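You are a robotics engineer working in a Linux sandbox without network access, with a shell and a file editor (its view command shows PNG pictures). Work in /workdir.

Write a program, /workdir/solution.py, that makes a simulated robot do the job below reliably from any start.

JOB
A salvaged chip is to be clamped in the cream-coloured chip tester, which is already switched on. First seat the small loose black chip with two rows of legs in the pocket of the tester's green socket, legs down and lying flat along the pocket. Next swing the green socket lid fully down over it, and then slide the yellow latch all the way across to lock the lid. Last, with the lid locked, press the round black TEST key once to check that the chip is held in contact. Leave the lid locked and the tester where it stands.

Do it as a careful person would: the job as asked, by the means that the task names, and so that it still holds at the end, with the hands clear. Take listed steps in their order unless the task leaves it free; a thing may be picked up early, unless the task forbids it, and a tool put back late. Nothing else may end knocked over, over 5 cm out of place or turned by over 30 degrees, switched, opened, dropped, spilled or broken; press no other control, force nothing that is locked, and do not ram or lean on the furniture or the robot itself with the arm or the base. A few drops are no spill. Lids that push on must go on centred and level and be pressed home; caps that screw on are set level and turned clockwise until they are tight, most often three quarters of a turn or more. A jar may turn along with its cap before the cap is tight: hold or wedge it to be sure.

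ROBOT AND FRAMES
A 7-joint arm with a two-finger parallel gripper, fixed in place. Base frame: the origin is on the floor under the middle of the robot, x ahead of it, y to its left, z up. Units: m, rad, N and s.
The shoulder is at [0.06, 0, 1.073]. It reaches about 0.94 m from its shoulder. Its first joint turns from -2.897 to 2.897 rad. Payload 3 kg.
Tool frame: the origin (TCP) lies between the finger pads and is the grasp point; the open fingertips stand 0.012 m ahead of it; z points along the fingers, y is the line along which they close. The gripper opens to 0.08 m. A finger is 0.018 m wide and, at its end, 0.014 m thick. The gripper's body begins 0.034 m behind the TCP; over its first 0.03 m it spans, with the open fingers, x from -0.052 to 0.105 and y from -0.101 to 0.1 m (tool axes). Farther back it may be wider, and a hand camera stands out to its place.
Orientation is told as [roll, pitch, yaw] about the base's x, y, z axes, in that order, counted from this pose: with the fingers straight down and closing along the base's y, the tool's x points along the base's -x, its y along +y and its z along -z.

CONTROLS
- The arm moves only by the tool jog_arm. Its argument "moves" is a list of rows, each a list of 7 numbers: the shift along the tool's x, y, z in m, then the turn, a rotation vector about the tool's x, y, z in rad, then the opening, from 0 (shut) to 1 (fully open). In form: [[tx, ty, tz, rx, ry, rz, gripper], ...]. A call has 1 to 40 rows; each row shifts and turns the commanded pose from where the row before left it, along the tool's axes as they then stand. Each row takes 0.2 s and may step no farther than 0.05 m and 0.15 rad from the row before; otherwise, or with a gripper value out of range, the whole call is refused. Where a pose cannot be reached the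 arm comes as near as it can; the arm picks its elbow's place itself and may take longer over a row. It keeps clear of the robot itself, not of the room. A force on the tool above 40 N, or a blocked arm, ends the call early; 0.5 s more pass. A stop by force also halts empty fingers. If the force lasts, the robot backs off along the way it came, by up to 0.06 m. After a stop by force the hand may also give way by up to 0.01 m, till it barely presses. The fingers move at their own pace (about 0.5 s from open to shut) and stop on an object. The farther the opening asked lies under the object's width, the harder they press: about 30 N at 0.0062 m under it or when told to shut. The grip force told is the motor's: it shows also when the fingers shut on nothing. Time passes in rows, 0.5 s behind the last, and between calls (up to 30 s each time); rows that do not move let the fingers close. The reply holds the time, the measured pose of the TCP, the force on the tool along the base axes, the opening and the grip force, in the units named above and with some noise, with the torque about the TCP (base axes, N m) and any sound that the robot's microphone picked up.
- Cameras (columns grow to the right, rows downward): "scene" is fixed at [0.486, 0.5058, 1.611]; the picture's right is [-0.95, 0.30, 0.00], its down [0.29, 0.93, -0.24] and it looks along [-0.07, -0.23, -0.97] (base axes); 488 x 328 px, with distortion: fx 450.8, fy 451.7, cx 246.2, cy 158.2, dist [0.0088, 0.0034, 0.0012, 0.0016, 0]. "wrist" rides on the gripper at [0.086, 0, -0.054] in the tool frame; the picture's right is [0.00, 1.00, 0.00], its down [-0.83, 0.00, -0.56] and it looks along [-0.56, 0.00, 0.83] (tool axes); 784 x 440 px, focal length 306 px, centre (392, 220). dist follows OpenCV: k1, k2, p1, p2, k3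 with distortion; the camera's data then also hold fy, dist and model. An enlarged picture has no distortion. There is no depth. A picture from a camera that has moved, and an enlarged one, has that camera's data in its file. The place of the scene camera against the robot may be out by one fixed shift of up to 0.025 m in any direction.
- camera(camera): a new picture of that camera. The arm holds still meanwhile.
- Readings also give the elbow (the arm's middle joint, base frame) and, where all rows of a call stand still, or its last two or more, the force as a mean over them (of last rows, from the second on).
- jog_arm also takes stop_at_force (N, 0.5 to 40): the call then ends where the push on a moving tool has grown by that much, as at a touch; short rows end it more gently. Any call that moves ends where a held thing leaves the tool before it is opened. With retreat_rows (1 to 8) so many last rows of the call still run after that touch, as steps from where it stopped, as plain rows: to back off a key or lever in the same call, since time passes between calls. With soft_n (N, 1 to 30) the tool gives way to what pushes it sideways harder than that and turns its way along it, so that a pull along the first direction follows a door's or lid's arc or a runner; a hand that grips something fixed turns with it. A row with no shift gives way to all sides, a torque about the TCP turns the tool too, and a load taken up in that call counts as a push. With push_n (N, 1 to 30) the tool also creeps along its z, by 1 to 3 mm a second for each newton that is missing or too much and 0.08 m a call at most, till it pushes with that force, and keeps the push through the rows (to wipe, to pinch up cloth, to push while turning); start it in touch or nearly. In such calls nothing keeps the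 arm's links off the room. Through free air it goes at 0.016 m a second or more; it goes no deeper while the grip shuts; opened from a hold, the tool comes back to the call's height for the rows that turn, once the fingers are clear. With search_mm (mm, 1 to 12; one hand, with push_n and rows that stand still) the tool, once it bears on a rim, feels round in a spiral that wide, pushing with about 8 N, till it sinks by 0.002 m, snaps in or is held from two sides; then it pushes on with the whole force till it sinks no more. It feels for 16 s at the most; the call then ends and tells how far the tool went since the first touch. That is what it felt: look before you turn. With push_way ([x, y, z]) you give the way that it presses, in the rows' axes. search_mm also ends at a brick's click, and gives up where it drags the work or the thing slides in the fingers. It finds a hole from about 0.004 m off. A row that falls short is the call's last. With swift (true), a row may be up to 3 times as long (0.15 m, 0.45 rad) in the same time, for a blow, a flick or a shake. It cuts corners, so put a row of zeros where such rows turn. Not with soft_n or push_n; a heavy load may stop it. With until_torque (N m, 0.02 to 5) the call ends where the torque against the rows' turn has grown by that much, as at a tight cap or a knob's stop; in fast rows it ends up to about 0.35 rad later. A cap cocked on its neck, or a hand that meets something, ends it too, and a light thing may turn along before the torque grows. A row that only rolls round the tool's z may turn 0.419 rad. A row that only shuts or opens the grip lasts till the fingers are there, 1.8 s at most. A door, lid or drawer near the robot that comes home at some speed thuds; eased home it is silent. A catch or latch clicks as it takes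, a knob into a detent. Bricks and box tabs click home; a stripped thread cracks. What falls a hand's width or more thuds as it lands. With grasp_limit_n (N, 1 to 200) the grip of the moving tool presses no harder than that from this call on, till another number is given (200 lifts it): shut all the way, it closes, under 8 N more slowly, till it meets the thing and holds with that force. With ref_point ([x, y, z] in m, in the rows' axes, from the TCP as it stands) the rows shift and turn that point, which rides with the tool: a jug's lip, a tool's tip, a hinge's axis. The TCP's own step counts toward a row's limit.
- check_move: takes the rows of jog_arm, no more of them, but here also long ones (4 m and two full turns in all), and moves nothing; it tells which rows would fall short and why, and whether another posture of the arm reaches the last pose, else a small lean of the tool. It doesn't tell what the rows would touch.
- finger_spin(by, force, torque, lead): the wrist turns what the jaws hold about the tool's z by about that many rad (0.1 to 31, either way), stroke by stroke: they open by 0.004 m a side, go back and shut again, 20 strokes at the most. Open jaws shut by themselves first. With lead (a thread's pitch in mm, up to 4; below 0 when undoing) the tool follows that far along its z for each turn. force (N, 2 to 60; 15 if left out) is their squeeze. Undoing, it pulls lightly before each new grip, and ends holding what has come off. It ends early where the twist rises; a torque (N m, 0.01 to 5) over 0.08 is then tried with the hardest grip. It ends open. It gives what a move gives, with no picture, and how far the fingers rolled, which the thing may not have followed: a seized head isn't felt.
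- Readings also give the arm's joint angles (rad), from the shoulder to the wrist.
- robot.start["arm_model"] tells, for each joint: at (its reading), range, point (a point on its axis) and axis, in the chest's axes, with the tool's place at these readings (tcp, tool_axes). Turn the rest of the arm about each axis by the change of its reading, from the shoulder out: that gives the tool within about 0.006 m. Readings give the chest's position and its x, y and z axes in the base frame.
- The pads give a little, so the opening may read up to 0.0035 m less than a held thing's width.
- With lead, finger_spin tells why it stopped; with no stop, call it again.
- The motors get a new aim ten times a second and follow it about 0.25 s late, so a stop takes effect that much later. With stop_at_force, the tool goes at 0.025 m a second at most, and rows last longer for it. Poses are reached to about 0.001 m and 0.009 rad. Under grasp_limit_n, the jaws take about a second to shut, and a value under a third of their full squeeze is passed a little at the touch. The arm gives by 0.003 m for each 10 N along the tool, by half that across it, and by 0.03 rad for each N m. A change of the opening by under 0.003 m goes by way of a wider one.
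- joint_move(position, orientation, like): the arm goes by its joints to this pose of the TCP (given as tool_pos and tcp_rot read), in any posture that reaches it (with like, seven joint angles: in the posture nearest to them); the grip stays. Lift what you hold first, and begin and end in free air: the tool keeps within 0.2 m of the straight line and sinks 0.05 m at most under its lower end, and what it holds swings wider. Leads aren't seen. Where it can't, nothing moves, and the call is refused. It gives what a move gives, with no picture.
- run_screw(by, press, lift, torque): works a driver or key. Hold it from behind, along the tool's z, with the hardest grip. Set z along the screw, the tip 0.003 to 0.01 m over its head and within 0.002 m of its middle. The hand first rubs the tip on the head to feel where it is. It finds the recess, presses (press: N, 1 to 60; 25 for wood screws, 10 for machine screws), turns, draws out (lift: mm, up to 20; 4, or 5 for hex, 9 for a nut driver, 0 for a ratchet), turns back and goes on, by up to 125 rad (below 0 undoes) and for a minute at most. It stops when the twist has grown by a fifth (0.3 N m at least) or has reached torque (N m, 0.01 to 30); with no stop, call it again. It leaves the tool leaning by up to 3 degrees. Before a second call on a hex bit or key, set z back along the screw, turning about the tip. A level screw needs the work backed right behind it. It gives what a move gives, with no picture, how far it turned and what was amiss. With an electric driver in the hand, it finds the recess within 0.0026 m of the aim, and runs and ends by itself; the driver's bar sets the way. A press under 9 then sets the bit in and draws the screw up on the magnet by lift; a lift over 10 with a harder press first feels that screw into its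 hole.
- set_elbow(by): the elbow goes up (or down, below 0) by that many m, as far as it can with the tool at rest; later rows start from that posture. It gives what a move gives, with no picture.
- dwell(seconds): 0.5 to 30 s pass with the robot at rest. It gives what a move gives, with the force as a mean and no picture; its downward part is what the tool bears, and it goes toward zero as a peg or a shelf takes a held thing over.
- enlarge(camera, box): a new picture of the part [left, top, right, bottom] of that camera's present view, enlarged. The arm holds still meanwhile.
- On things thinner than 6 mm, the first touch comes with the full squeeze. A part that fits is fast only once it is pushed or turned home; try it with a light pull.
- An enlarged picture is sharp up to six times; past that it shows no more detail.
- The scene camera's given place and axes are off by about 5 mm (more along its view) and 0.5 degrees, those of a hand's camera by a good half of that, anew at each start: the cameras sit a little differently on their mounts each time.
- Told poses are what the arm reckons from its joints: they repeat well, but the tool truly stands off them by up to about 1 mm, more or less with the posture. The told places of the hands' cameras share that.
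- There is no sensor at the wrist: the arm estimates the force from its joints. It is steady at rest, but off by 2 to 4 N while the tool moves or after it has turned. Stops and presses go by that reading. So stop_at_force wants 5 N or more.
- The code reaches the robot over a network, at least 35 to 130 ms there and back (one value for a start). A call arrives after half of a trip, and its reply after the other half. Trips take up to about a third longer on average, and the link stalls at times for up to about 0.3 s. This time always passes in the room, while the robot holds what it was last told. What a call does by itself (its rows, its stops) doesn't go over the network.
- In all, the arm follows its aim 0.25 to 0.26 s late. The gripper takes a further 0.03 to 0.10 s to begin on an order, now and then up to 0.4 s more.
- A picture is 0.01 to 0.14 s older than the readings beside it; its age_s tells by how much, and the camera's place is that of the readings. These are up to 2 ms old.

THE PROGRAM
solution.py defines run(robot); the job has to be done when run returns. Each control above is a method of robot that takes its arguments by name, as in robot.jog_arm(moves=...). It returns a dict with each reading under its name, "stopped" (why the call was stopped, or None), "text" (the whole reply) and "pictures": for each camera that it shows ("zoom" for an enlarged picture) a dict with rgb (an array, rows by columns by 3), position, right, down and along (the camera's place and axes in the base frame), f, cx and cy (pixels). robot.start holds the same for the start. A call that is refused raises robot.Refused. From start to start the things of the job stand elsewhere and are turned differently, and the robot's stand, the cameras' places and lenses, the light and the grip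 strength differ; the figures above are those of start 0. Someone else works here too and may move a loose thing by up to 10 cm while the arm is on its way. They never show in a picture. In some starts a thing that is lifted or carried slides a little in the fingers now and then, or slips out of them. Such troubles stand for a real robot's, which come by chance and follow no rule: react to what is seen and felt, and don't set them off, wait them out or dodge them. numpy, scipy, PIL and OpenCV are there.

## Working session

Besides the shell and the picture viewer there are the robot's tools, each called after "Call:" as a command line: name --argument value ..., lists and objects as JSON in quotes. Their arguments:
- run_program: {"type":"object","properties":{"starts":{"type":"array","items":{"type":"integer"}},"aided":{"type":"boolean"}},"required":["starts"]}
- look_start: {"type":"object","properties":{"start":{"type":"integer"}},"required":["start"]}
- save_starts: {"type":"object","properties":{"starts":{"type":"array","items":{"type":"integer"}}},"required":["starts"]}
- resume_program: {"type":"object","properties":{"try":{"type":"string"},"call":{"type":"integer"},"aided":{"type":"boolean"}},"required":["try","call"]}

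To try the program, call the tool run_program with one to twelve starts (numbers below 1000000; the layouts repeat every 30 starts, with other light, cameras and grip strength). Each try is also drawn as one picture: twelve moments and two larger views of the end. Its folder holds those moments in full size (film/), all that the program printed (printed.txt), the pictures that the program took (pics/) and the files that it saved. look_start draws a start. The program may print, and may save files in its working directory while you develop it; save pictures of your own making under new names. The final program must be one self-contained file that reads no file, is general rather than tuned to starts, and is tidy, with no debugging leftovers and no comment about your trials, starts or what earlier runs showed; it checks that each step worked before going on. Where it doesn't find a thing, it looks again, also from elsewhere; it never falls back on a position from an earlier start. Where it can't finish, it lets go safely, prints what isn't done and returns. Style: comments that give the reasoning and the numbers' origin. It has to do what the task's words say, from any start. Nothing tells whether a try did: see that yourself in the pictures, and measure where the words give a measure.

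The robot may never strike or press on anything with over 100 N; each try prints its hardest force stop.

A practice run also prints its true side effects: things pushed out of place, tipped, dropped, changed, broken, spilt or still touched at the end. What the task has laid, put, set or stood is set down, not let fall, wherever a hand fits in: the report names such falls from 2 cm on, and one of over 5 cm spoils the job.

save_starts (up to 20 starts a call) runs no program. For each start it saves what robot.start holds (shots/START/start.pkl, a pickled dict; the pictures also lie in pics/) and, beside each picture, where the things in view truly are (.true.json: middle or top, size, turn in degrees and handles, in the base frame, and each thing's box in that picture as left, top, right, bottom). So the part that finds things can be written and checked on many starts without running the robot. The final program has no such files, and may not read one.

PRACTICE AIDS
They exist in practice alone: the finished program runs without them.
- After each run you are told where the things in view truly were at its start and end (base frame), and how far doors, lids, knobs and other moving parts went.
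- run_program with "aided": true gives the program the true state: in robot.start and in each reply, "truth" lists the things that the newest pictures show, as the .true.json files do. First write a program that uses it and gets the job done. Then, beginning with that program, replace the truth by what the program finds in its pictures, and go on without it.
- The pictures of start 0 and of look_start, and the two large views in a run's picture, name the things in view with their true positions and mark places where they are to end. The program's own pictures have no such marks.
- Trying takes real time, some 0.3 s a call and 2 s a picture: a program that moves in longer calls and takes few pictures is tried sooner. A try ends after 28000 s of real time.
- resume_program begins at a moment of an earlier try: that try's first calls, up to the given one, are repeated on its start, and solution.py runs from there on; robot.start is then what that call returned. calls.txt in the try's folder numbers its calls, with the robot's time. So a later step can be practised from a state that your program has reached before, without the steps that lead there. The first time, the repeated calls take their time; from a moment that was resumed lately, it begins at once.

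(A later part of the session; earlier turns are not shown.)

```bash
cd /workdir && ls dev dev/src && wc -l dev/src/*.py && cat dev/build.sh && cat dev/src/10_core.py dev/src/20_shapes.py
```

```text
dev:
base.py
build.sh
cal2.py
cal3.py
cal4.py
cal5.py
cal_pad.py
debug.py
lib.py
m.png
m2.png
mm.py
mont.py
old.py
sc0.png
sc1.png
sc2.png
sm.py
src
summ.py
summ.txt
t1.py
t10.py
t2.py
t3.py
t4.py
t5.py
t6.py
t7.py
t8.py
t9.py
v.py
wr0.png
wr1.png
wr2.png
x1.py

dev/src:
10_core.py
20_shapes.py
30_find.py
40_arm.py
50_plan.py
60_job.py
  214 dev/src/10_core.py
  109 dev/src/20_shapes.py
  125 dev/src/30_find.py
  149 dev/src/40_arm.py
  181 dev/src/50_plan.py
  317 dev/src/60_job.py
 1095 total
#!/bin/bash
# build.sh [final | extra.py ...]
cd /workdir
if [ "$1" = final ]; then cat dev/src/*.py > solution.py; else cat dev/src/*.py dev/debug.py "$@" > solution.py; fi
python -c "import solution" && wc -l solution.py
import dataclasses
import functools
import itertools

import cv2
import numpy as np
from scipy import ndimage
from scipy.spatial.transform import Rotation

MM = 1e-3
DEG = np.pi / 180
UP = np.array([0.0, 0.0, 1.0])


class Stuck(Exception):
    """A step cannot be finished."""


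# ---------------------------------------------------------------- geometry

def mm(*values):
    return np.array(values, float) * MM


def turn(vector):
    return cv2.Rodrigues(np.array(vector, float))[0]


def turn_vector(matrix):
    return Rotation.from_matrix(matrix).as_rotvec()


def wrap(angle, period=2 * np.pi):
    return (angle + period / 2) % period - period / 2


class Pose:
    """Axes R (as columns) and origin p of one frame in another."""

    def __init__(self, R, p):
        self.R, self.p = np.array(R, float), np.array(p, float)

    @staticmethod
    def level(yaw, p):
        return Pose(turn([0, 0, yaw]), p)

    def __call__(self, points):
        return np.asarray(points) @ self.R.T + self.p

    def __matmul__(self, other):
        return Pose(self.R @ other.R, self(other.p))

    def inverse(self):
        return Pose(self.R.T, -self.R.T @ self.p)

    def nudged(self, step):
        """Shifted by step[:3] and turned by step[3:], both in its own axes."""
        return self @ Pose(turn(step[3:]), step[:3])

    def shifted(self, shift):
        return Pose(self.R, self.p + shift)

    @property
    def yaw(self):
        return np.arctan2(self.R[1, 0], self.R[0, 0])

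    @property
    def slant(self):
        return np.arccos(np.clip(self.R[2, 2], -1, 1))


class View:
    """A picture with its camera; pose replaces the camera place that was told."""

    def __init__(self, picture, pose=None):
        self.rgb = np.asarray(picture["rgb"], np.float32)
        axes = np.array([picture["right"], picture["down"], picture["along"]]).T
        self.pose = pose or Pose(turn(turn_vector(axes)), picture["position"])
        self.focal = np.array([picture["f"], picture.get("fy", picture["f"])])
        # The told centre counts from the picture's corner, arrays from a pixel's middle.
        self.centre = np.array([picture["cx"], picture["cy"]]) - 0.5
        self.dist = picture.get("dist")
        self.size = np.array(self.rgb.shape[1::-1])

    def project(self, points):
        local = (np.asarray(points) - self.pose.p) @ self.pose.R
        xy = local[..., :2] / np.maximum(local[..., 2:], 1e-3)
        if self.dist is not None:
            k1, k2, p1, p2, k3 = self.dist[:5]
            x, y = xy[..., 0], xy[..., 1]
            r2 = np.minimum(x * x + y * y, 1.0)  # the polynomial folds back outside the view
            gain = 1 + r2 * (k1 + r2 * (k2 + r2 * k3))
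            xy = np.stack([x * gain + 2 * p1 * x * y + p2 * (r2 + 2 * x * x),
                           y * gain + p1 * (r2 + 2 * y * y) + 2 * p2 * x * y], -1)
        return xy * self.focal + self.centre

    def inside(self, pixels, margin=0):
        return ((pixels >= margin) & (pixels <= self.size - 1 - margin)).all(-1)

    def pixels_per_m(self, point):
        return self.focal[0] / max((point - self.pose.p) @ self.pose.R[:, 2], 1e-3)

    def colours(self, points):
        """Colours at a 2-D array of points, and which of the points are in view."""
        pixels = self.project(points).astype(np.float32)
        rgb = cv2.remap(self.rgb, pixels, None, cv2.INTER_LINEAR, borderMode=cv2.BORDER_REPLICATE)
        return rgb, self.inside(pixels)

    def along_ray(self, point, z):
        """The point at height z that lies on the same line of sight."""
        ray = point - self.pose.p
        return self.pose.p + ray * (z - self.pose.p[2]) / ray[2]


def plane_grid(pose, half_x, half_y, cell):
    """Points that cover a rectangle in a frame's xy plane; rows run along its y."""
    nx, ny = int(round(half_x / cell)), int(round(half_y / cell))
    x, y = np.meshgrid(np.arange(-nx, nx + 1) * cell, np.arange(-ny, ny + 1) * cell)
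    return pose(np.stack([x, y, np.zeros_like(x)], -1))


# ---------------------------------------------------------------- fitting shapes to edges

class Edges:
    """Sample points on a shape's edges.

    Each has the way along its edge, the way to the edge's bright side, and the mix of red, green
    and blue in which that side is the brighter one.
    """

    def __init__(self, table):
        self.table = np.reshape(table, (-1, 4, 3))
        self.points, self.along, self.bright, self.mix = self.table.transpose(1, 0, 2)

    @staticmethod
    def on_lines(lines, spacing, mix):
        table = []
        for start, end, bright in lines:
            length = np.linalg.norm(end - start)
            count = max(1, int(round(length / spacing)))
            table += [[start + (end - start) * (i + 0.5) / count, (end - start) / length, bright, mix]
                      for i in range(count)]
        return Edges(table)

    def __add__(self, other):
        return Edges(np.concatenate([self.table, other.table]))

    def __getitem__(self, chosen):
        return Edges(self.table[chosen])


def find_edges(view, pose, edges, reach):
    """Looks across each expected edge, up to reach (m), for the step from dark to bright.

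    Returns the pixels found, the edges' normals in the picture and a weight for each.
    """
    at = view.project(pose(edges.points))
    along = view.project(pose(edges.points + 1e-4 * edges.along)) - at
    along /= np.linalg.norm(along, axis=1, keepdims=True) + 1e-12
    normal = along[:, ::-1] * [1, -1]
    bright = view.project(pose(edges.points + 1e-4 * edges.bright)) - at
    normal *= np.sign((normal * bright).sum(1, keepdims=True))
    span = max(3, int(np.ceil(reach * view.pixels_per_m(pose(edges.points.mean(0))))))
    offsets = np.arange(-span - 4, span + 5)
    pixels = (at[:, None, None] + offsets[None, :, None, None] * normal[:, None, None]
              + np.arange(-2, 3)[None, None, :, None] * along[:, None, None])
    rgb = np.stack([ndimage.map_coordinates(view.rgb[..., channel], [pixels[..., 1], pixels[..., 0]],
                                            order=1, mode="nearest").mean(2) for channel in range(3)], -1)
    slope = ndimage.gaussian_filter1d((rgb * edges.mix[:, None]).sum(2), 1.2, axis=1, order=1)
    # Judged against the local brightness, so that an edge in shadow counts as much as a lit one.
    contrast = slope / (ndimage.gaussian_filter1d(rgb.mean(2), 1.5, axis=1) + 15)
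    peak = (slope >= np.roll(slope, 1, 1)) & (slope > np.roll(slope, -1, 1)) & (abs(offsets) <= span)
    score = np.where(peak, contrast, 0) * (1 - 0.5 * (offsets / span) ** 2)
    rows, best = np.arange(len(at)), np.clip(score.argmax(1), 1, len(offsets) - 2)
    before, top, after = (slope[rows, best + i] for i in (-1, 0, 1))
    shift = offsets[best] + np.clip(0.5 * (after - before) / np.maximum(2 * top - before - after, 1e-6), -1, 1)
    weight = np.clip((score[rows, best] - 0.02) / 0.04, 0, 1) * view.inside(at, 4)
    return at + shift[:, None] * normal, normal, weight


def fit_pose(sights, pose, doubt, reach):
    """Moves a shape till its edges lie on those in the pictures.

    sights pairs each view with the Edges to be seen in it; doubt tells how far each of the six
    freedoms (the shape's own axes) may be off; reach is how far off the edges may be at first.
    Returns the pose and the share of the edge points that were found within 0.2 mm of it.
    """
    step = np.zeros(6)
    prior = np.diag(1 / np.asarray(doubt, float) ** 2)
    scatter = 0.15 * MM  # of one edge point, generous because neighbours err together
    reaches = [reach]
    while reaches[-1] > 0.4 * MM:
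        reaches.append(reaches[-1] * 0.6)
    for reach in reaches + reaches[-1:]:
        found = [find_edges(view, pose.nudged(step), edges, reach) for view, edges in sights]
        weight = np.concatenate([f[2] for f in found])

        def misses(trial):
            moved = pose.nudged(trial)
            return np.concatenate([
                ((view.project(moved(edges.points)) - pixels) * normal).sum(1)
                / view.pixels_per_m(pose(edges.points.mean(0)))
                for (view, edges), (pixels, normal, _) in zip(sights, found)])

        miss = misses(step)
        jacobian = np.array([misses(step + 1e-6 * unit) - miss for unit in np.eye(6)]).T / 1e-6
        for softness in (1.0, 0.5, 0.25, 0.25):
            trust = weight / (1 + (miss / (softness * reach)) ** 2) ** 2 / scatter ** 2
            change = -np.linalg.solve(jacobian.T @ (jacobian * trust[:, None]) + prior,
                                      jacobian.T @ (trust * miss) + prior @ step)
            step, miss = step + change, miss + jacobian @ change
    return pose.nudged(step), float(np.mean((weight > 0.3) & (abs(miss) < 0.2 * MM)))


# ---------------------------------------------------------------- the things' shapes
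# All sizes were measured in enlarged pictures and are given in mm.

RED = (1.0, 0.0, 0.0)  # wood and case against the black finger pads
NOT_GREEN = (2.0, -1.5, 0.0)  # case against green plastic, even where that has a white gloss
NOT_BLACK = (-0.3, 1.3, 0.0)  # wood, case, metal and green plastic against the chip's body


def box(x, y, z):
    """The eight corners of a box, from its three ranges in mm."""
    return mm(*itertools.product(x, y, z))


# The chip is a DIP-16. Its frame has the origin between its feet and x along its body.
CHIP_BODY = box((-9.73, 9.73), (-3.23, 3.23), (2.8, 6.45))
CHIP_SHOULDERS = [box((x - 0.76, x + 0.76), (3.23 * side, 4.08 * side), (2.9, 5.0))
                  for side in (-1, 1) for x in 2.54 * np.arange(-3.5, 4)]
CHIP = box((-9.73, 9.73), (-4.08, 4.08), (0, 6.45))
CHIP_FEET = CHIP[CHIP[:, 2] == 0]
CHIP_MIDDLE = CHIP_BODY.mean(0)

# The tester's frame has the origin on the pocket's floor, which is the top of the case;
# x points to the right and y to the back.
CASE_HEIGHT = 34 * MM
RIM = 3 * MM
CASE = box((-62, 62), (-80, 70), (-34, 0))
SOCKET = box((-20, 20), (-12, 12), (0, 3))
HINGE = box((-27, 27), (11, 23), (0, 13))
OPEN_LID = box((-21, 21), (15, 38), (5, 58))
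OPEN_LATCH = box((-41, -21), (-25, -13), (0, 19.5))
SWITCH = box((-32, -18), (-66, -54), (0, 10))
TRIMMER = box((35, 53), (-8, 10), (0, 7))
KEY_TOP = mm(35, -57, 3)

# The hand camera's nominal axes (right, down, along) and place in the tool's frame.
CAMERA = Pose(turn([0, -34.215 * DEG, 0]) @ turn([0, 0, 90 * DEG]), mm(86.3, 0, -54.5))


def rolled(angle):
    """The chip's frame after it has rolled about its body's long axis."""
    axes = turn([angle, 0, 0])
    return Pose(axes, CHIP_MIDDLE - axes @ CHIP_MIDDLE)


def depth_within(points, corners, view):
    """How far (m) points seem to lie inside a box's outline in a view; below 0 outside."""
    hull = cv2.convexHull(view.project(corners).astype(np.float32))
    depth = [cv2.pointPolygonTest(hull, pixel, True) for pixel in view.project(points).tolist()]
    return np.array(depth) / view.pixels_per_m(corners.mean(0))


def outline(corners, rounding, view, pose, spacing, mix):
    """The edges round a dark box with rounded corners, as a view sees it."""
    eye, middle = pose.inverse()(view.pose.p), corners.mean(0)
    core = corners - rounding * np.sign(corners - middle)
    pixels = view.project(pose(core)).astype(np.float32)
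    order = cv2.convexHull(pixels, returnPoints=False)[:, 0]
    lines = []
    for i, j in zip(order, np.roll(order, -1)):
        if np.linalg.norm(pixels[i] - pixels[j]) > 0.9 * MM * view.pixels_per_m(pose.p):
            out = np.cross(core[i] - core[j], core[i] - eye)
            out *= np.sign(out @ (core[i] - middle)) / np.linalg.norm(out)
            lines.append((core[i] + rounding * out, core[j] + rounding * out, out))
    return Edges.on_lines(lines, spacing, mix)


def clear_of(edges, boxes, margin, view, pose):
    """Leaves out the edge points that have one of the boxes (base frame) in front or behind."""
    for corners in boxes:
        edges = edges[depth_within(pose(edges.points), corners, view) < -margin]
    return edges


def chip_edges(view, pose, others=()):
    """The black body against what lies behind it, and the legs' bright shoulders against the body."""
    eye = pose.inverse()(view.pose.p)
    shoulders = [s for s in CHIP_SHOULDERS if np.sign(s[0, 1]) * (eye[1] - s[0, 1]) > 0]
    edges = outline(CHIP_BODY, 0.75 * MM, view, pose, 0.4 * MM, NOT_BLACK)
    edges = clear_of(edges, [pose(s) for s in CHIP_SHOULDERS], 0.2 * MM, view, pose)
    edges = clear_of(edges, others, 0.7 * MM, view, pose)
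    for shoulder in shoulders:
        leg = outline(shoulder, 0, view, pose, 0.4 * MM, np.negative(NOT_BLACK))
        edges += leg[depth_within(pose(leg.points), pose(CHIP_BODY), view) > 0.4 * MM]
    return edges


def socket_edges(view, tester, others=()):
    edges = outline(SOCKET, 0.5 * MM, view, tester, 1 * MM, NOT_GREEN)
    return clear_of(edges, [tester(OPEN_LATCH), *others], 0.7 * MM, view, tester)


def pad_edges(side):
    """The edges of one black pad of the wide open gripper, in the tool's frame."""
    def at(x, y, z):
        return mm(x, side * (40 + y), z)

    return Edges.on_lines([(at(8.1, 0.8, 10.61), at(8.1, 8.6, 10.81), (0, 0, 1)),
                           (at(8.77, 9.42, 7.6), at(8.77, 9.42, -4.4), (0, side, 0)),
                           (at(8.0, 8.07, -5.35), at(-7.0, 8.07, -5.35), (0, side, 0)),
                           (at(-8.07, 7.3, -5.44), at(-8.07, 0.6, -5.26), (-1, 0, 0)),
                           (at(-8.07, -0.3, -4.6), at(-8.07, -0.3, 0.6), (0, -side, 0))], 0.8 * MM, RED)


def fingertips(gap):
    """The slim ends of the two fingers, in the tool's frame."""
    inner = gap / MM / 2
    return [box((-9, 9), (side * inner, side * (inner + 14)), (-6, 12)) for side in (-1, 1)]
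```

```bash
cd /workdir && cat dev/src/30_find.py dev/src/40_arm.py
```

```text
# ---------------------------------------------------------------- finding things

def shade_and_tints(rgb):
    """Brightness, redness and yellowness on a log scale, where light and colour cast only add constants."""
    r, g, b = np.moveaxis(np.log(rgb + 10), -1, 0)
    return np.stack([(r + g + b) / 3, r - g, g - b], -1).astype(np.float32)


def tester_sketch(yaw, cell):
    """The tester on the bench as seen from above, painted in plain colours."""
    half = round(0.09 / cell) * cell
    x, y, _ = np.moveaxis(plane_grid(Pose.level(-yaw, (0, 0, 0)), half, half, cell / 2), -1, 0) / MM

    def patch(left, right, front, back):
        return (left <= x) & (x <= right) & (front <= y) & (y <= back)

    sketch = np.full((*x.shape, 3), (190, 150, 100), np.float32)
    for where, colour in [(patch(-61, 61, -79, 69), (210, 205, 185)),  # case
                          (patch(-36, 36, 28, 52), (150, 165, 150)),  # display
                          (patch(-20, 20, -12, 32), (50, 120, 100)),  # socket and lid
                          (patch(-10, 10, -4, 4), (170, 165, 130)),  # pocket
                          (patch(-40, -28, -24, -14), (210, 180, 60)),  # latch
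                          (patch(-40, -31, -65, -55), (50, 50, 50)),  # the switch's slot
                          (patch(-31, -19, -65, -55), (210, 80, 70)),  # switch
                          (np.hypot(x - 44, y - 1) < 9, (110, 140, 210)),  # trimmer
                          (np.hypot(x - 35, y + 57) < 11, (70, 70, 65))]:  # TEST key
        sketch[where] = colour
    return cv2.pyrDown(sketch)


def find_tester(view, around, half, yaws, cell):
    """The best match of the sketch within half (m) of a point, as its correlation and pose."""
    grid = plane_grid(Pose.level(0, around), half + 0.09, half + 0.09, cell)
    seen = cv2.split(shade_and_tints(cv2.GaussianBlur(view.colours(grid)[0], (0, 0), 0.7)))
    matches = []
    for yaw in yaws:
        sketch = cv2.split(shade_and_tints(tester_sketch(yaw, cell)))
        score = np.mean([cv2.matchTemplate(a, b, cv2.TM_CCOEFF_NORMED) for a, b in zip(seen, sketch)], 0)
        border = len(sketch[0]) // 2
        places = grid[border:-border, border:-border]
        score *= view.inside(view.project(places))
        best = np.unravel_index(score.argmax(), score.shape)
        matches.append((score[best], Pose.level(yaw, places[best])))
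    return max(matches, key=lambda match: match[0])


def ring_colours(view, middle, radius):
    angles = np.arange(0, 360, 4) * DEG
    ring = middle + radius * np.stack([np.cos(angles), np.sin(angles), 0 * angles], -1)
    return shade_and_tints(view.colours(ring[None])[0][0])


def plainness(view, middle):
    """The share of a ring round a place that has one colour: a loose chip lies by itself."""
    colours = ring_colours(view, middle, 17 * MM)
    return np.mean((abs(colours - np.median(colours, 0)) < (0.25, 0.08, 0.12)).all(1))


def bare_wood(view, middle, radius):
    """A mask of the pixels that show the bench, whose colour is taken from a ring on it."""
    off = shade_and_tints(cv2.GaussianBlur(view.rgb, (0, 0), 1)) - np.median(ring_colours(view, middle, radius), 0)
    # Shadows and highlights change the shade much and the tints little.
    wood = ((off > (-1.0, -0.11, -0.15)) & (off < (0.7, 0.10, 0.17))).all(-1).astype(np.uint8)
    # Specks, burn marks and leads are too thin to be in the hand's way.
    return cv2.morphologyEx(cv2.medianBlur(wood, 5), cv2.MORPH_CLOSE, np.ones((7, 7)))


def dark_bars(view, around, half, cell, count):
    """The places within half (m) of a point that look most like the chip's body, as chip poses.

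    A place scores by how much darker it is than the least bright of its four sides, so cables
    and the edges of large dark things, which go on past the ends, score nothing.
    """
    grid = plane_grid(Pose.level(0, around + CHIP_MIDDLE), half + 0.015, half + 0.015, cell)
    rgb, in_view = view.colours(grid)
    shade = np.log(rgb[..., :2].mean(-1) + 10)
    yaws = np.arange(0, 180, 7.5) * DEG
    scores = []
    for yaw in yaws:
        x, y, _ = np.moveaxis(plane_grid(Pose.level(-yaw, (0, 0, 0)), 0.016, 0.016, cell), -1, 0) / MM
        parts = [(abs(x) < 9.3) & (abs(y) < 2.8)]
        parts += [(abs(x - 12.2 * side) < 2.2) & (abs(y) < 2.8) for side in (-1, 1)]
        parts += [(abs(x) < 9.3) & (abs(y - 5.8 * side) < 2.2) for side in (-1, 1)]
        body, *sides = [cv2.filter2D(shade, -1, part / part.sum()) for part in parts]
        scores.append(np.min(sides, 0) - body)
    score = np.max(scores, 0) * in_view * (abs(grid - around)[..., :2].max(-1) <= half)
    peaks = np.argwhere((score == ndimage.maximum_filter(score, int(0.02 / cell))) & (score > 0.15))
    peaks = sorted(map(tuple, peaks), key=lambda peak: -score[peak] * plainness(view, grid[peak]) ** 5)
    return [Pose.level(yaws[np.argmax([s[peak] for s in scores])], grid[peak] - CHIP_MIDDLE)
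            for peak in peaks[:count]]


def fit_shape(shape, view, pose, doubt, reach, others=()):
    """Fits a shape twice, since which of its edges show depends on where it is."""
    for reach in (reach, 0.6 * MM):
        pose, share = fit_pose([(view, shape(view, pose, others))], pose, doubt, reach)
    return pose, share


def fit_chip(view, guesses, doubt, others=()):
    """The best fit of the chip from some guesses, as its pose and the share of its edges found."""
    def fit(guess):
        return fit_shape(chip_edges, view, guess, doubt, 1.2 * MM, others)

    def best(fits):
        return max(fits, key=lambda fit: fit[1])

    # The legs all look alike, so a fit may have locked on one leg off.
    first = best(map(fit, guesses))
    return best([first] + [fit(first[0].nudged(mm(step, 0, 0, 0, 0, 0))) for step in (-2.54, 2.54)])


def locate_camera(views):
    """The hand camera's true place on the tool, from its views of the two open finger pads.

    The views come with the nominal place. The true one is off by some millimetres, which is
    many times the chip's play in the pocket.
    """
    sights = [(view, pad_edges(side)) for view, side in zip(views, (-1, 1))]
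    guesses = [np.zeros(3)] + [7 * MM * sign * axis for axis in CAMERA.R.T for sign in (-1, 1)]
    fits = [fit_pose(sights, Pose.level(0, guess), [6 * MM] * 3 + [0.3 * DEG] * 3, 5 * MM) for guess in guesses]
    pads, share = max(fits, key=lambda fit: fit[1])
    return pads.inverse() @ CAMERA, share


# ---------------------------------------------------------------- the arm

FINGERS_DOWN = np.diag([-1.0, 1.0, -1.0])
TIP = mm(0, 0, 12)
FULL_GAP = 80 * MM
SHOULDER = np.array([0.06, 0.0, 1.073])


def hand(heading, tilt, tip):
    """The tool's pose with its fingertips at tip and its camera looking along heading.

    A tilt above 0 leans the hand away from the camera's side, so the camera looks more steeply down.
    """
    axes = turn([0, 0, heading]) @ turn([0, tilt, 0]) @ FINGERS_DOWN
    return Pose(axes, tip - axes @ TIP)


def bearing(point):
    return np.arctan2(point[1] - SHOULDER[1], point[0] - SHOULDER[0])


def twist(tool):
    """About the last joint's angle from the middle of its range (2.9 rad either way)."""
    return wrap(bearing(tool.p) - np.arctan2(-tool.R[0, 1], tool.R[1, 1]) + 45 * DEG)


def wrist(tool):
    """Where the forearm ends: by the arm's model, 207 mm behind the TCP and 88 mm to the shoulder's side."""
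    aside = tool.inverse()(SHOULDER) * (1, 1, 0)
    return tool(mm(0, 0, -207) + 88 * MM * aside / np.linalg.norm(aside))


def stretch(tool):
    """From shoulder to wrist. The arm is straight at 0.719 m."""
    return np.linalg.norm(wrist(tool) - SHOULDER)


def between(start, goal, step, turn_step):
    """Poses that take the fingertips straight to a goal, turning the way that the last joint allows."""
    spin = wrap(bearing(goal.p) - bearing(start.p)) - (twist(goal) - twist(start))
    lean = turn_vector(start.R.T @ turn(-spin * UP) @ goal.R)
    way = goal(TIP) - start(TIP)
    count = int(max(np.linalg.norm(way) / step, (abs(spin) + np.linalg.norm(lean)) / turn_step)) + 1
    for part in np.arange(1, count + 1) / count:
        axes = turn(part * spin * UP) @ start.R @ turn(part * lean)
        yield Pose(axes, start(TIP) + part * way - axes @ TIP)


def along(poses, step, turn_step):
    return [pose for start, goal in zip(poses, poses[1:]) for pose in between(start, goal, step, turn_step)]


class Arm:
    """Moves and pictures in terms of poses.

    Rows shift the commanded pose, and here they always lead from the measured pose to the goal.
    So asking for the same goal again takes out what friction in the joints has left over.
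    """

    def __init__(self, robot):
        self.robot = robot
        self.camera = CAMERA
        self.opening = 1.0
        self.note(robot.start)

    def note(self, reply):
        axes = Rotation.from_euler("xyz", reply["tcp_rot"]).as_matrix() @ FINGERS_DOWN
        self.tool = Pose(axes, reply["tool_pos"])
        self.gap = reply["width"]
        self.stopped = reply.get("stopped")
        self.clicked = "click" in reply["text"]

    def jog(self, rows, **options):
        self.note(self.robot.jog_arm(moves=[[*map(float, row), self.opening] for row in rows], **options))

    def rows_to(self, goals, speed):
        rows, at = [], self.tool
        for pose in along([self.tool, *goals], 0.2 * speed, 0.14):  # a row takes 0.2 s
            step = at.inverse() @ pose
            rows.append(np.r_[step.p.round(4), turn_vector(step.R).round(3)])
            at = at.nudged(rows[-1])
        return rows

    def move(self, *goals, speed=0.2, **options):
        """Goes through the goals; tells whether it got there without a stop."""
        rows = self.rows_to(goals, speed)
        for first in range(0, len(rows), 40):
            self.jog(rows[first:first + 40], **options)
            if self.stopped:
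                return False
        return True

    def feel(self, goal):
        """Moves slowly and stops at a touch: 8 N is twice the force reading's error."""
        return self.move(goal, speed=0.025, stop_at_force=8)

    def shift(self, shift, **options):
        return self.move(self.tool.shifted(shift), **options)

    def rise_to(self, z):
        if self.tool(TIP)[2] < z - 2 * MM:
            self.shift((z - self.tool(TIP)[2]) * UP, speed=0.1)

    def rest(self, rows=2, **options):
        self.jog(np.zeros((rows, 6)), **options)

    def open(self, gap):
        self.opening = gap / FULL_GAP
        self.rest(3)

    def shut(self, force):
        self.opening = 0.0
        self.rest(8, grasp_limit_n=force)

    def view(self, picture):
        """A hand camera's picture, with the camera at its true place on the tool."""
        view = View(picture)
        # A picture tells the tool's axes with more digits than a reading does.
        self.tool = Pose(view.pose.R @ CAMERA.R.T, self.tool.p)
        view.pose = self.tool @ self.camera
        return view

    def enlarge(self, camera, whole, point, zoom):
        half = whole.size / zoom / 2
        middle = np.clip(whole.project(point), half, whole.size - half)
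        frame = np.r_[middle - half, middle + half].tolist()
        return self.robot.enlarge(camera=camera, box=frame)["pictures"]["zoom"]

    def look(self, point=None, zoom=6):
        """The hand camera's whole view, or a close-up of a point."""
        self.rest()  # the arm creeps on for a moment after a move
        if point is None:
            return self.view(self.robot.camera(camera="wrist")["pictures"]["wrist"])
        whole = View(self.robot.start["pictures"]["wrist"], self.tool @ self.camera)
        return self.view(self.enlarge("wrist", whole, point, zoom))

    def fingers(self):
        return [self.tool(corners) for corners in fingertips(self.gap)]

    def calibrate(self):
        """Finds the hand camera's true place; the fingers must be wide open before something bright."""
        whole = View(self.robot.start["pictures"]["wrist"], CAMERA)
        views = [View(self.enlarge("wrist", whole, mm(0, 45 * side, 2), 3), CAMERA) for side in (-1, 1)]
        camera, share = locate_camera(views)
        if share > 0.8:
            self.camera = camera
        return share > 0.8
```

```bash
cd /workdir && cat dev/src/50_plan.py; cat dev/debug.py dev/v.py dev/x1.py
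```

```text
# ---------------------------------------------------------------- planning grips and ways

# In the socket the hand stands in front of the open lid, with the camera to the front. More upright
# than this it would touch the lid; flatter, the camera could no longer judge the socket.
SEATING_TILTS = (-18 * DEG, -3 * DEG)
BEST_TILT = -9 * DEG


def skin(corners, spacing):
    """Points all over a box's surface."""
    low, high = corners.min(0), corners.max(0)
    axes = [np.linspace(a, b, int(np.ceil((b - a) / spacing)) + 1) for a, b in zip(low, high)]
    points = np.stack(np.meshgrid(*axes), -1).reshape(-1, 3)
    return points[((points == low) | (points == high)).any(1)]


HAND_SKIN = np.concatenate([skin(box((-22, 22), (-102, 102), (-90, -34)), 11 * MM),  # the gripper's body
                            skin(box((22, 105), (-22, 22), (-80, -49)), 11 * MM),  # the camera
                            skin(box((-52, -22), (-27, 27), (-80, -50)), 11 * MM),  # its bracket
                            skin(box((-50, 50), (-50, 50), (-260, -90)), 25 * MM)])  # the last joint
FOREARM_SKIN = skin(box((-60, 200), (-90, 90), (-55, 55)), 25 * MM)


@functools.cache
def finger_skin(gap):
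    """A finger is 14 mm thick at its end and grows to 27 mm toward the body."""
    inner = gap / MM / 2
    steps = [box((-11, 11), (side * inner, side * (inner + thick)), z)
             for side in (-1, 1) for thick, z in ((18, (-12, -6)), (22, (-18, -12)), (27, (-34, -18)))]
    return np.concatenate([skin(corners, 9 * MM) for corners in fingertips(gap) + steps])


@dataclasses.dataclass
class Grip:
    """A way to take the chip: the tool's pose in the chip's frame, and what the fingers close on."""
    pose: Pose
    by_ends: bool
    can_seat: bool
    cost: float

    @property
    def width(self):
        return np.ptp(CHIP[:, 0 if self.by_ends else 1])

    @property
    def gap(self):
        return self.width + (7 if self.by_ends else 12) * MM

    @property
    def force(self):
        """The body takes a firm grip, the legs only a light one."""
        return 18 if self.by_ends else 8


def grips():
    """All grips worth trying. One that cannot seat the chip costs a second pick-up on top."""
    for quarter, tilt in itertools.product(range(4), np.array([-21, -17, -13, -9, -5, 5, 15, 25, 35, 45]) * DEG):
        by_ends = quarter % 2 == 1
        # Closing on its long sides turns the chip square, so that grip may start askew.
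        for skew, offset in itertools.product([0] if by_ends else [0, -15, 15], [0, -4, 4] + [-8, 8] * (not by_ends)):
            can_seat = by_ends and offset == 0 and SEATING_TILTS[0] < tilt < SEATING_TILTS[1]
            # The pads' flat ends are 13 mm wide. For seating, 2 mm of leg stay free below their lower edge.
            height = (2.0 if can_seat else 1.0) + 6.5 * abs(np.sin(tilt))
            # A steeply tilted pad grips with that lower edge, which lies to one side of its middle.
            forward = offset - 5 * np.sin(tilt)
            pose = Pose.level((90 * quarter + skew) * DEG, (0, 0, 0)) @ hand(0, tilt, mm(forward, 0, height))
            cost = (4 * (not can_seat) + (not by_ends) + abs(tilt - BEST_TILT) / (15 * DEG)
                    + abs(skew) / 15 + abs(offset) / 2)
            yield Grip(pose, by_ends, can_seat, cost)


class Room:
    """What is known of the free space round the tester.

    There is no depth, but a line of sight that ends on bare wood, or on the tester, has met nothing else.
    """

    def __init__(self, tester):
        self.tester = tester
        self.masks = []

    @property
    def bench(self):
        return self.tester.p[2] - CASE_HEIGHT

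    def remember(self, view, middle, radius):
        """Takes in a view; a ring of that radius round middle must lie mostly on bare wood."""
        mask = bare_wood(view, np.r_[middle[:2], self.bench], radius)
        for part in (CASE, OPEN_LID):
            if ((self.tester(part) - view.pose.p) @ view.pose.R[:, 2] > 0.02).all():
                cv2.fillConvexPoly(mask, cv2.convexHull(view.project(self.tester(part)).astype(np.int32)), 1)
        self.masks.append((view, mask))

    def unseen(self, points):
        """Those of the points that no view has shown to be free."""
        for view, mask in self.masks:
            column, row = view.project(points).T
            points = points[ndimage.map_coordinates(mask, [row, column], order=0) == 0]
        return points

    def clearance(self, points, parts=(CASE, HINGE, OPEN_LID, OPEN_LATCH, SWITCH, TRIMMER)):
        local = self.tester.inverse()(points)
        return min(np.linalg.norm(local - np.clip(local, part.min(0), part.max(0)), axis=-1).min() for part in parts)

    def risk(self, tool, gap):
        """0 for a pose that is easy to reach and seen to be free, infinite for one that is ruled out."""
        if stretch(tool) > 0.719 or abs(twist(tool)) > 2.7:
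            return np.inf
        to_shoulder = (SHOULDER - wrist(tool)) / stretch(tool)
        forearm = Pose(turn((bearing(wrist(tool)) + np.pi) * UP) @ turn([0, -np.arcsin(to_shoulder[2]), 0]), wrist(tool))
        bulk, fingers = np.concatenate([tool(HAND_SKIN), forearm(FOREARM_SKIN)]), tool(finger_skin(gap))
        # The fingertips may come as near to the tester's top as they do to the bench.
        lifted = fingers + 3 * MM * UP * (fingers[:, 2].min() > self.tester.p[2] - 2 * MM)
        clearance = min(self.clearance(bulk), self.clearance(lifted), bulk[:, 2].min() - self.bench)
        if clearance < 2 * MM:
            return np.inf
        points = np.concatenate([bulk, fingers])
        # Most things on a bench are low: an unseen point counts for less the higher it is.
        heights = self.unseen(points[points[:, 2] < self.bench + 0.12])[:, 2] - self.bench
        return (np.log1p(np.exp(-heights / 0.025).sum()) + max(0, 2 - clearance / (4 * MM))
                + max(0, stretch(tool) - 0.705) / (3 * MM))

    def choose_grip(self, chip, options):
        """The grip with the least cost and risk, and that sum."""
        best, least = None, np.inf
        for grip in sorted(options, key=lambda grip: grip.cost):
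            if grip.cost >= least:
                break
            total = grip.cost + self.risk(chip @ grip.pose, grip.gap)
            if total < least:
                best, least = grip, total
        return best, least

    def free_spot(self, chip, grip):
        """A pose on bare wood, near the chip, where this grip can set it down and a seating grip take it."""
        options = [g for g in grips() if g.can_seat and g.cost < 0.1]
        spots = plane_grid(Pose.level(0, np.r_[chip.p[:2], self.bench]), 0.24, 0.24, 0.02).reshape(-1, 3)
        best, least = None, np.inf
        for spot in sorted(spots, key=lambda spot: np.linalg.norm(spot - chip.p)):
            far = np.linalg.norm(spot - chip.p) / 0.1
            if far >= least:
                break
            pose = Pose.level(chip.yaw, spot)
            patch = plane_grid(pose, 0.03, 0.03, 0.01).reshape(-1, 3)
            if len(self.unseen(patch)) == 0 and self.clearance(patch) > 0.01:
                total = far + self.risk(pose @ grip.pose, grip.gap) + self.choose_grip(pose, options)[1]
                if total < least:
                    best, least = pose, total
        if best is None:
            raise Stuck("there is no free spot to set the chip down")
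        return best

    def way(self, start, goal, gap):
        """Waypoints that carry the chip from start to above goal, round the lid, latch and switch.

        With the fingertips 16 mm over the case and the hand upright, its body passes 4 mm above the
        lid, and the chip is never as much as 5 cm above what it would fall on.
        """
        ends = [pose.shifted((self.tester.p[2] + 16 * MM - pose(TIP)[2]) * UP) for pose in (start, goal)]
        corners = self.tester(mm((-80, -95, 16), (20, -95, 16), (80, -35, 16), (80, 85, 16), (-80, 85, 16)))
        routes = [np.array([ends[0](TIP), *via, ends[1](TIP)])
                  for count in range(4) for via in itertools.permutations(corners, count)]

        def run_up(route):
            return np.r_[0, np.cumsum(np.linalg.norm(np.diff(route, axis=0), axis=1) + 1e-6)]

        def upright(point, angle):
            """Far out, the hand keeps as much of its first tilt as it needs to reach."""
            poses = [hand(bearing(point) + 45 * DEG - angle, part * np.arcsin(start.R[2, 0]), point)
                     for part in np.linspace(0, 1, 6)]
            return next((pose for pose in poses if stretch(pose) < 0.705), poses[-1])

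        for route in sorted(routes, key=lambda route: run_up(route)[-1]):
            twists = twist(start) + (twist(goal) - twist(start)) * run_up(route) / run_up(route)[-1]
            poses = [ends[0], *map(upright, route, twists), ends[1]]
            if all(self.clearance(pose(finger_skin(gap))) > 7 * MM and self.clearance(pose(HAND_SKIN)) > 3 * MM
                   for pose in along(poses, 6 * MM, 0.1)):
                return poses
        raise Stuck("there is no free way for the chip")




# ======== dev logging only (never in the final file) ========
import pickle as _pk, traceback as _tb, builtins as _bi
np.set_printoptions(precision=2, suppress=True, linewidth=200)
_L = []; _V = []; _J = []
def _log(*a): _L.append(' '.join(str(x) for x in a))
def print(*a): _log('PRINT', *a); _bi.print(*a)
def _vec(p): return np.r_[p.p * 1e3, Rotation.from_matrix(p.R).as_euler('xyz') / DEG]
def _rel(p):
    j = _J[-1]
    return (j.tester.inverse() @ p) if j.room else p
def _fmt(r):
    if isinstance(r, Pose): return str(_vec(_rel(r) if r.p[2] > .5 else r))
    if isinstance(r, Grip): return f'Grip ends={r.by_ends} seat={r.can_seat} tilt={np.arcsin(r.pose.R[2,0])/DEG:.0f} tip={r.pose(TIP)*1e3} cost={r.cost:.1f}'
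    if isinstance(r, (tuple, list)): return '(' + ', '.join(_fmt(x) for x in r) + ')'
    if isinstance(r, (float, np.floating)): return f'{r:.4g}'
    return str(r)
def _wrap(owner, name, enter=False):
    g = globals(); f = g.get(name) if owner is None else getattr(owner, name, None)
    if f is None: return
    def w(*a, **k):
        if enter: _log('>', name)
        r = f(*a, **k)
        if r is not None or not enter: _log('=', name, _fmt(r))
        if _V and name in ('fit_chip',): _V[-1].setdefault('fits', []).append((r[0].R, r[0].p, r[1]))
        if name == 'fit_socket': _log('   tester', _vec(a[0].tester)); _V[-1]['tester2'] = (a[0].tester.R, a[0].tester.p)
        return r
    g.__setitem__(name, w) if owner is None else setattr(owner, name, w)
for _n in ('find_tester', 'fit_chip'): _wrap(None, _n)
for _n in ('fit_socket', 'look_at_both', 'chip_in_socket', 'spot_chip', 'latch_place', 'lid_is_down', 'display', 'fit_lid', 'see_held', 'is_seated'): _wrap(Job, _n)
for _n in ('pick', 'grasp', 'carry', 'fetch', 'insert', 'line_up', 'let_go', 'look_for_chip', 'set_down', 'drag'): _wrap(Job, _n, True)
_wrap(Room, 'free_spot')
_ji = Job.__init__
def _init(s, r): _J.append(s); s.room = None; s.held = None; _ji(s, r)
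Job.__init__ = _init
_pick = Job.pick
def _p(s, chip, grip, *a): _log('GRIP', _fmt(grip), _fmt(chip), 'risk', _fmt(s.room.risk(chip @ grip.pose, grip.gap)), 'stretch', _fmt(stretch(chip @ grip.pose))); return _pick(s, chip, grip, *a)
Job.pick = _p
_note = Arm.note
def _n2(s, r):
    _note(s, r); j = _J[-1]; t = _rel(s.tool)
    heard = [l for l in r['text'].splitlines() if 'heard' in l or 'short' in l]
    _log(f"  t{r['time']:.0f} tip", (t(TIP) * 1e3).round(1), f"tilt {np.arcsin(t.R[2,0])/DEG:.1f} w {r['width']*1e3:.1f} F", np.round(r.get('mean force', r['ft_force']), 1), r.get('stopped') or '', *heard, ('chip ' + str(_vec(t @ j.held))) if j.held else '')
Arm.note = _n2
_view = Arm.view
def _v2(s, pic):
    v = _view(s, pic); j = _J[-1]
    _V.append(dict(pic={k: x for k, x in pic.items() if k != 'rgb'}, png=cv2.imencode('.png', np.asarray(pic['rgb']))[1], pose=(v.pose.R, v.pose.p), tool=(s.tool.R, s.tool.p), gap=s.gap, tester=(j.tester.R, j.tester.p), held=j.held and (j.held.R, j.held.p)))
    _log('VIEW', len(_V) - 1); return v
Arm.view = _v2
_lc = locate_camera
def locate_camera(v):
    r = _lc(v); _log('= camera', _vec(CAMERA.inverse() @ r[0]), round(r[1], 2)); return r
_run = run
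def run(robot):
    try: _run(robot)
    except Exception: print(_tb.format_exc())
    finally:
        open('log.txt', 'w').write('\n'.join(_L) + '\n'); _pk.dump(_V, open('views.pkl', 'wb'))
# v.py RUN cols scale idx... : sheet of logged wrist views with fits
exec(open('/workdir/dev/lib.py').read())
def views(run): return pickle.load(open(glob.glob(f'/workdir/runs/{run}/views.pkl')[-1],'rb'))
def mk(d):
    v=View(dict(d['pic'],rgb=cv2.imdecode(d['png'],1)),Pose(*d['pose'])); v.tool=Pose(*d['tool']); v.tester=Pose(*d.get('tester2',d['tester'])); v.fingers=[v.tool(b) for b in fingertips(d['gap'])]; v.fits=[(Pose(a,b),s) for a,b,s in d.get('fits',[])]; v.held=d['held'] and Pose(*d['held']); return v
if __name__=='__main__':
    ims=[];run=sys.argv[1]
    for i in sys.argv[4:]:
        if ':' in i: run,i=i.split(':')
        plain=i.endswith('p');i=i.rstrip('p')
        d=views(run)[int(i)];v=mk(d);im=np.ascontiguousarray(v.rgb[...,::-1]).astype(np.uint8)
        if not plain:
            for p,s in v.fits[-1:]: draw(v,p,chip_edges(v,p,v.fingers),im=im)
            if 'tester2' in d: draw(v,v.tester,socket_edges(v,v.tester,v.fingers+[p(CHIP) for p,s in v.fits[-1:]]),im=im)
        cv2.putText(im,run[-8:]+':'+i,(5,25),0,.9,(255,255,0),2);ims.append(im)
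    sheet(ims,int(sys.argv[2]),float(sys.argv[3]))

def run(robot):
    j=Job(robot);j.room=Room(Pose.level(-90.6*DEG,mm(645.09,399.03,773.1)));a=j.arm;a.opening=0;a.rest(4)
    a.camera=CAMERA.nudged(np.r_[mm(1.63,-3.08,.22),0,0,0])
    robot.start['pictures']['wrist']=robot.camera(camera='wrist')['pictures']['wrist']
    for tip,t in(((2,24.5,145.8),19.7),((2.2,25.3,133.3),19.8)):print(stretch(Pose.level(-90*DEG,mm(658.73,392.06,774))@hand(90*DEG,t*DEG,mm(*tip))))
    j.shut_lid()
    a.move(j.at_tester(-10,-19,35));a.open(.07);a.feel(j.at_tester(-9,-19,6));a.move(j.at_tester(-6.5,-19,6));a.look(j.tester(mm(-5,-19,5)),2)
    for f in(2,4,6,10):
        a.opening=48/80;a.rest(12,grasp_limit_n=f);print(f,a.gap,a.clicked);a.look(j.tester(mm(-5,-19,5)),2)
    a.open(.062);a.move(j.at_tester(-6.5,-19,35),speed=.04)
    j.press_key();robot.dwell(seconds=5);a.look(j.tester(mm(-5, 5, 10)), 2.5)
```

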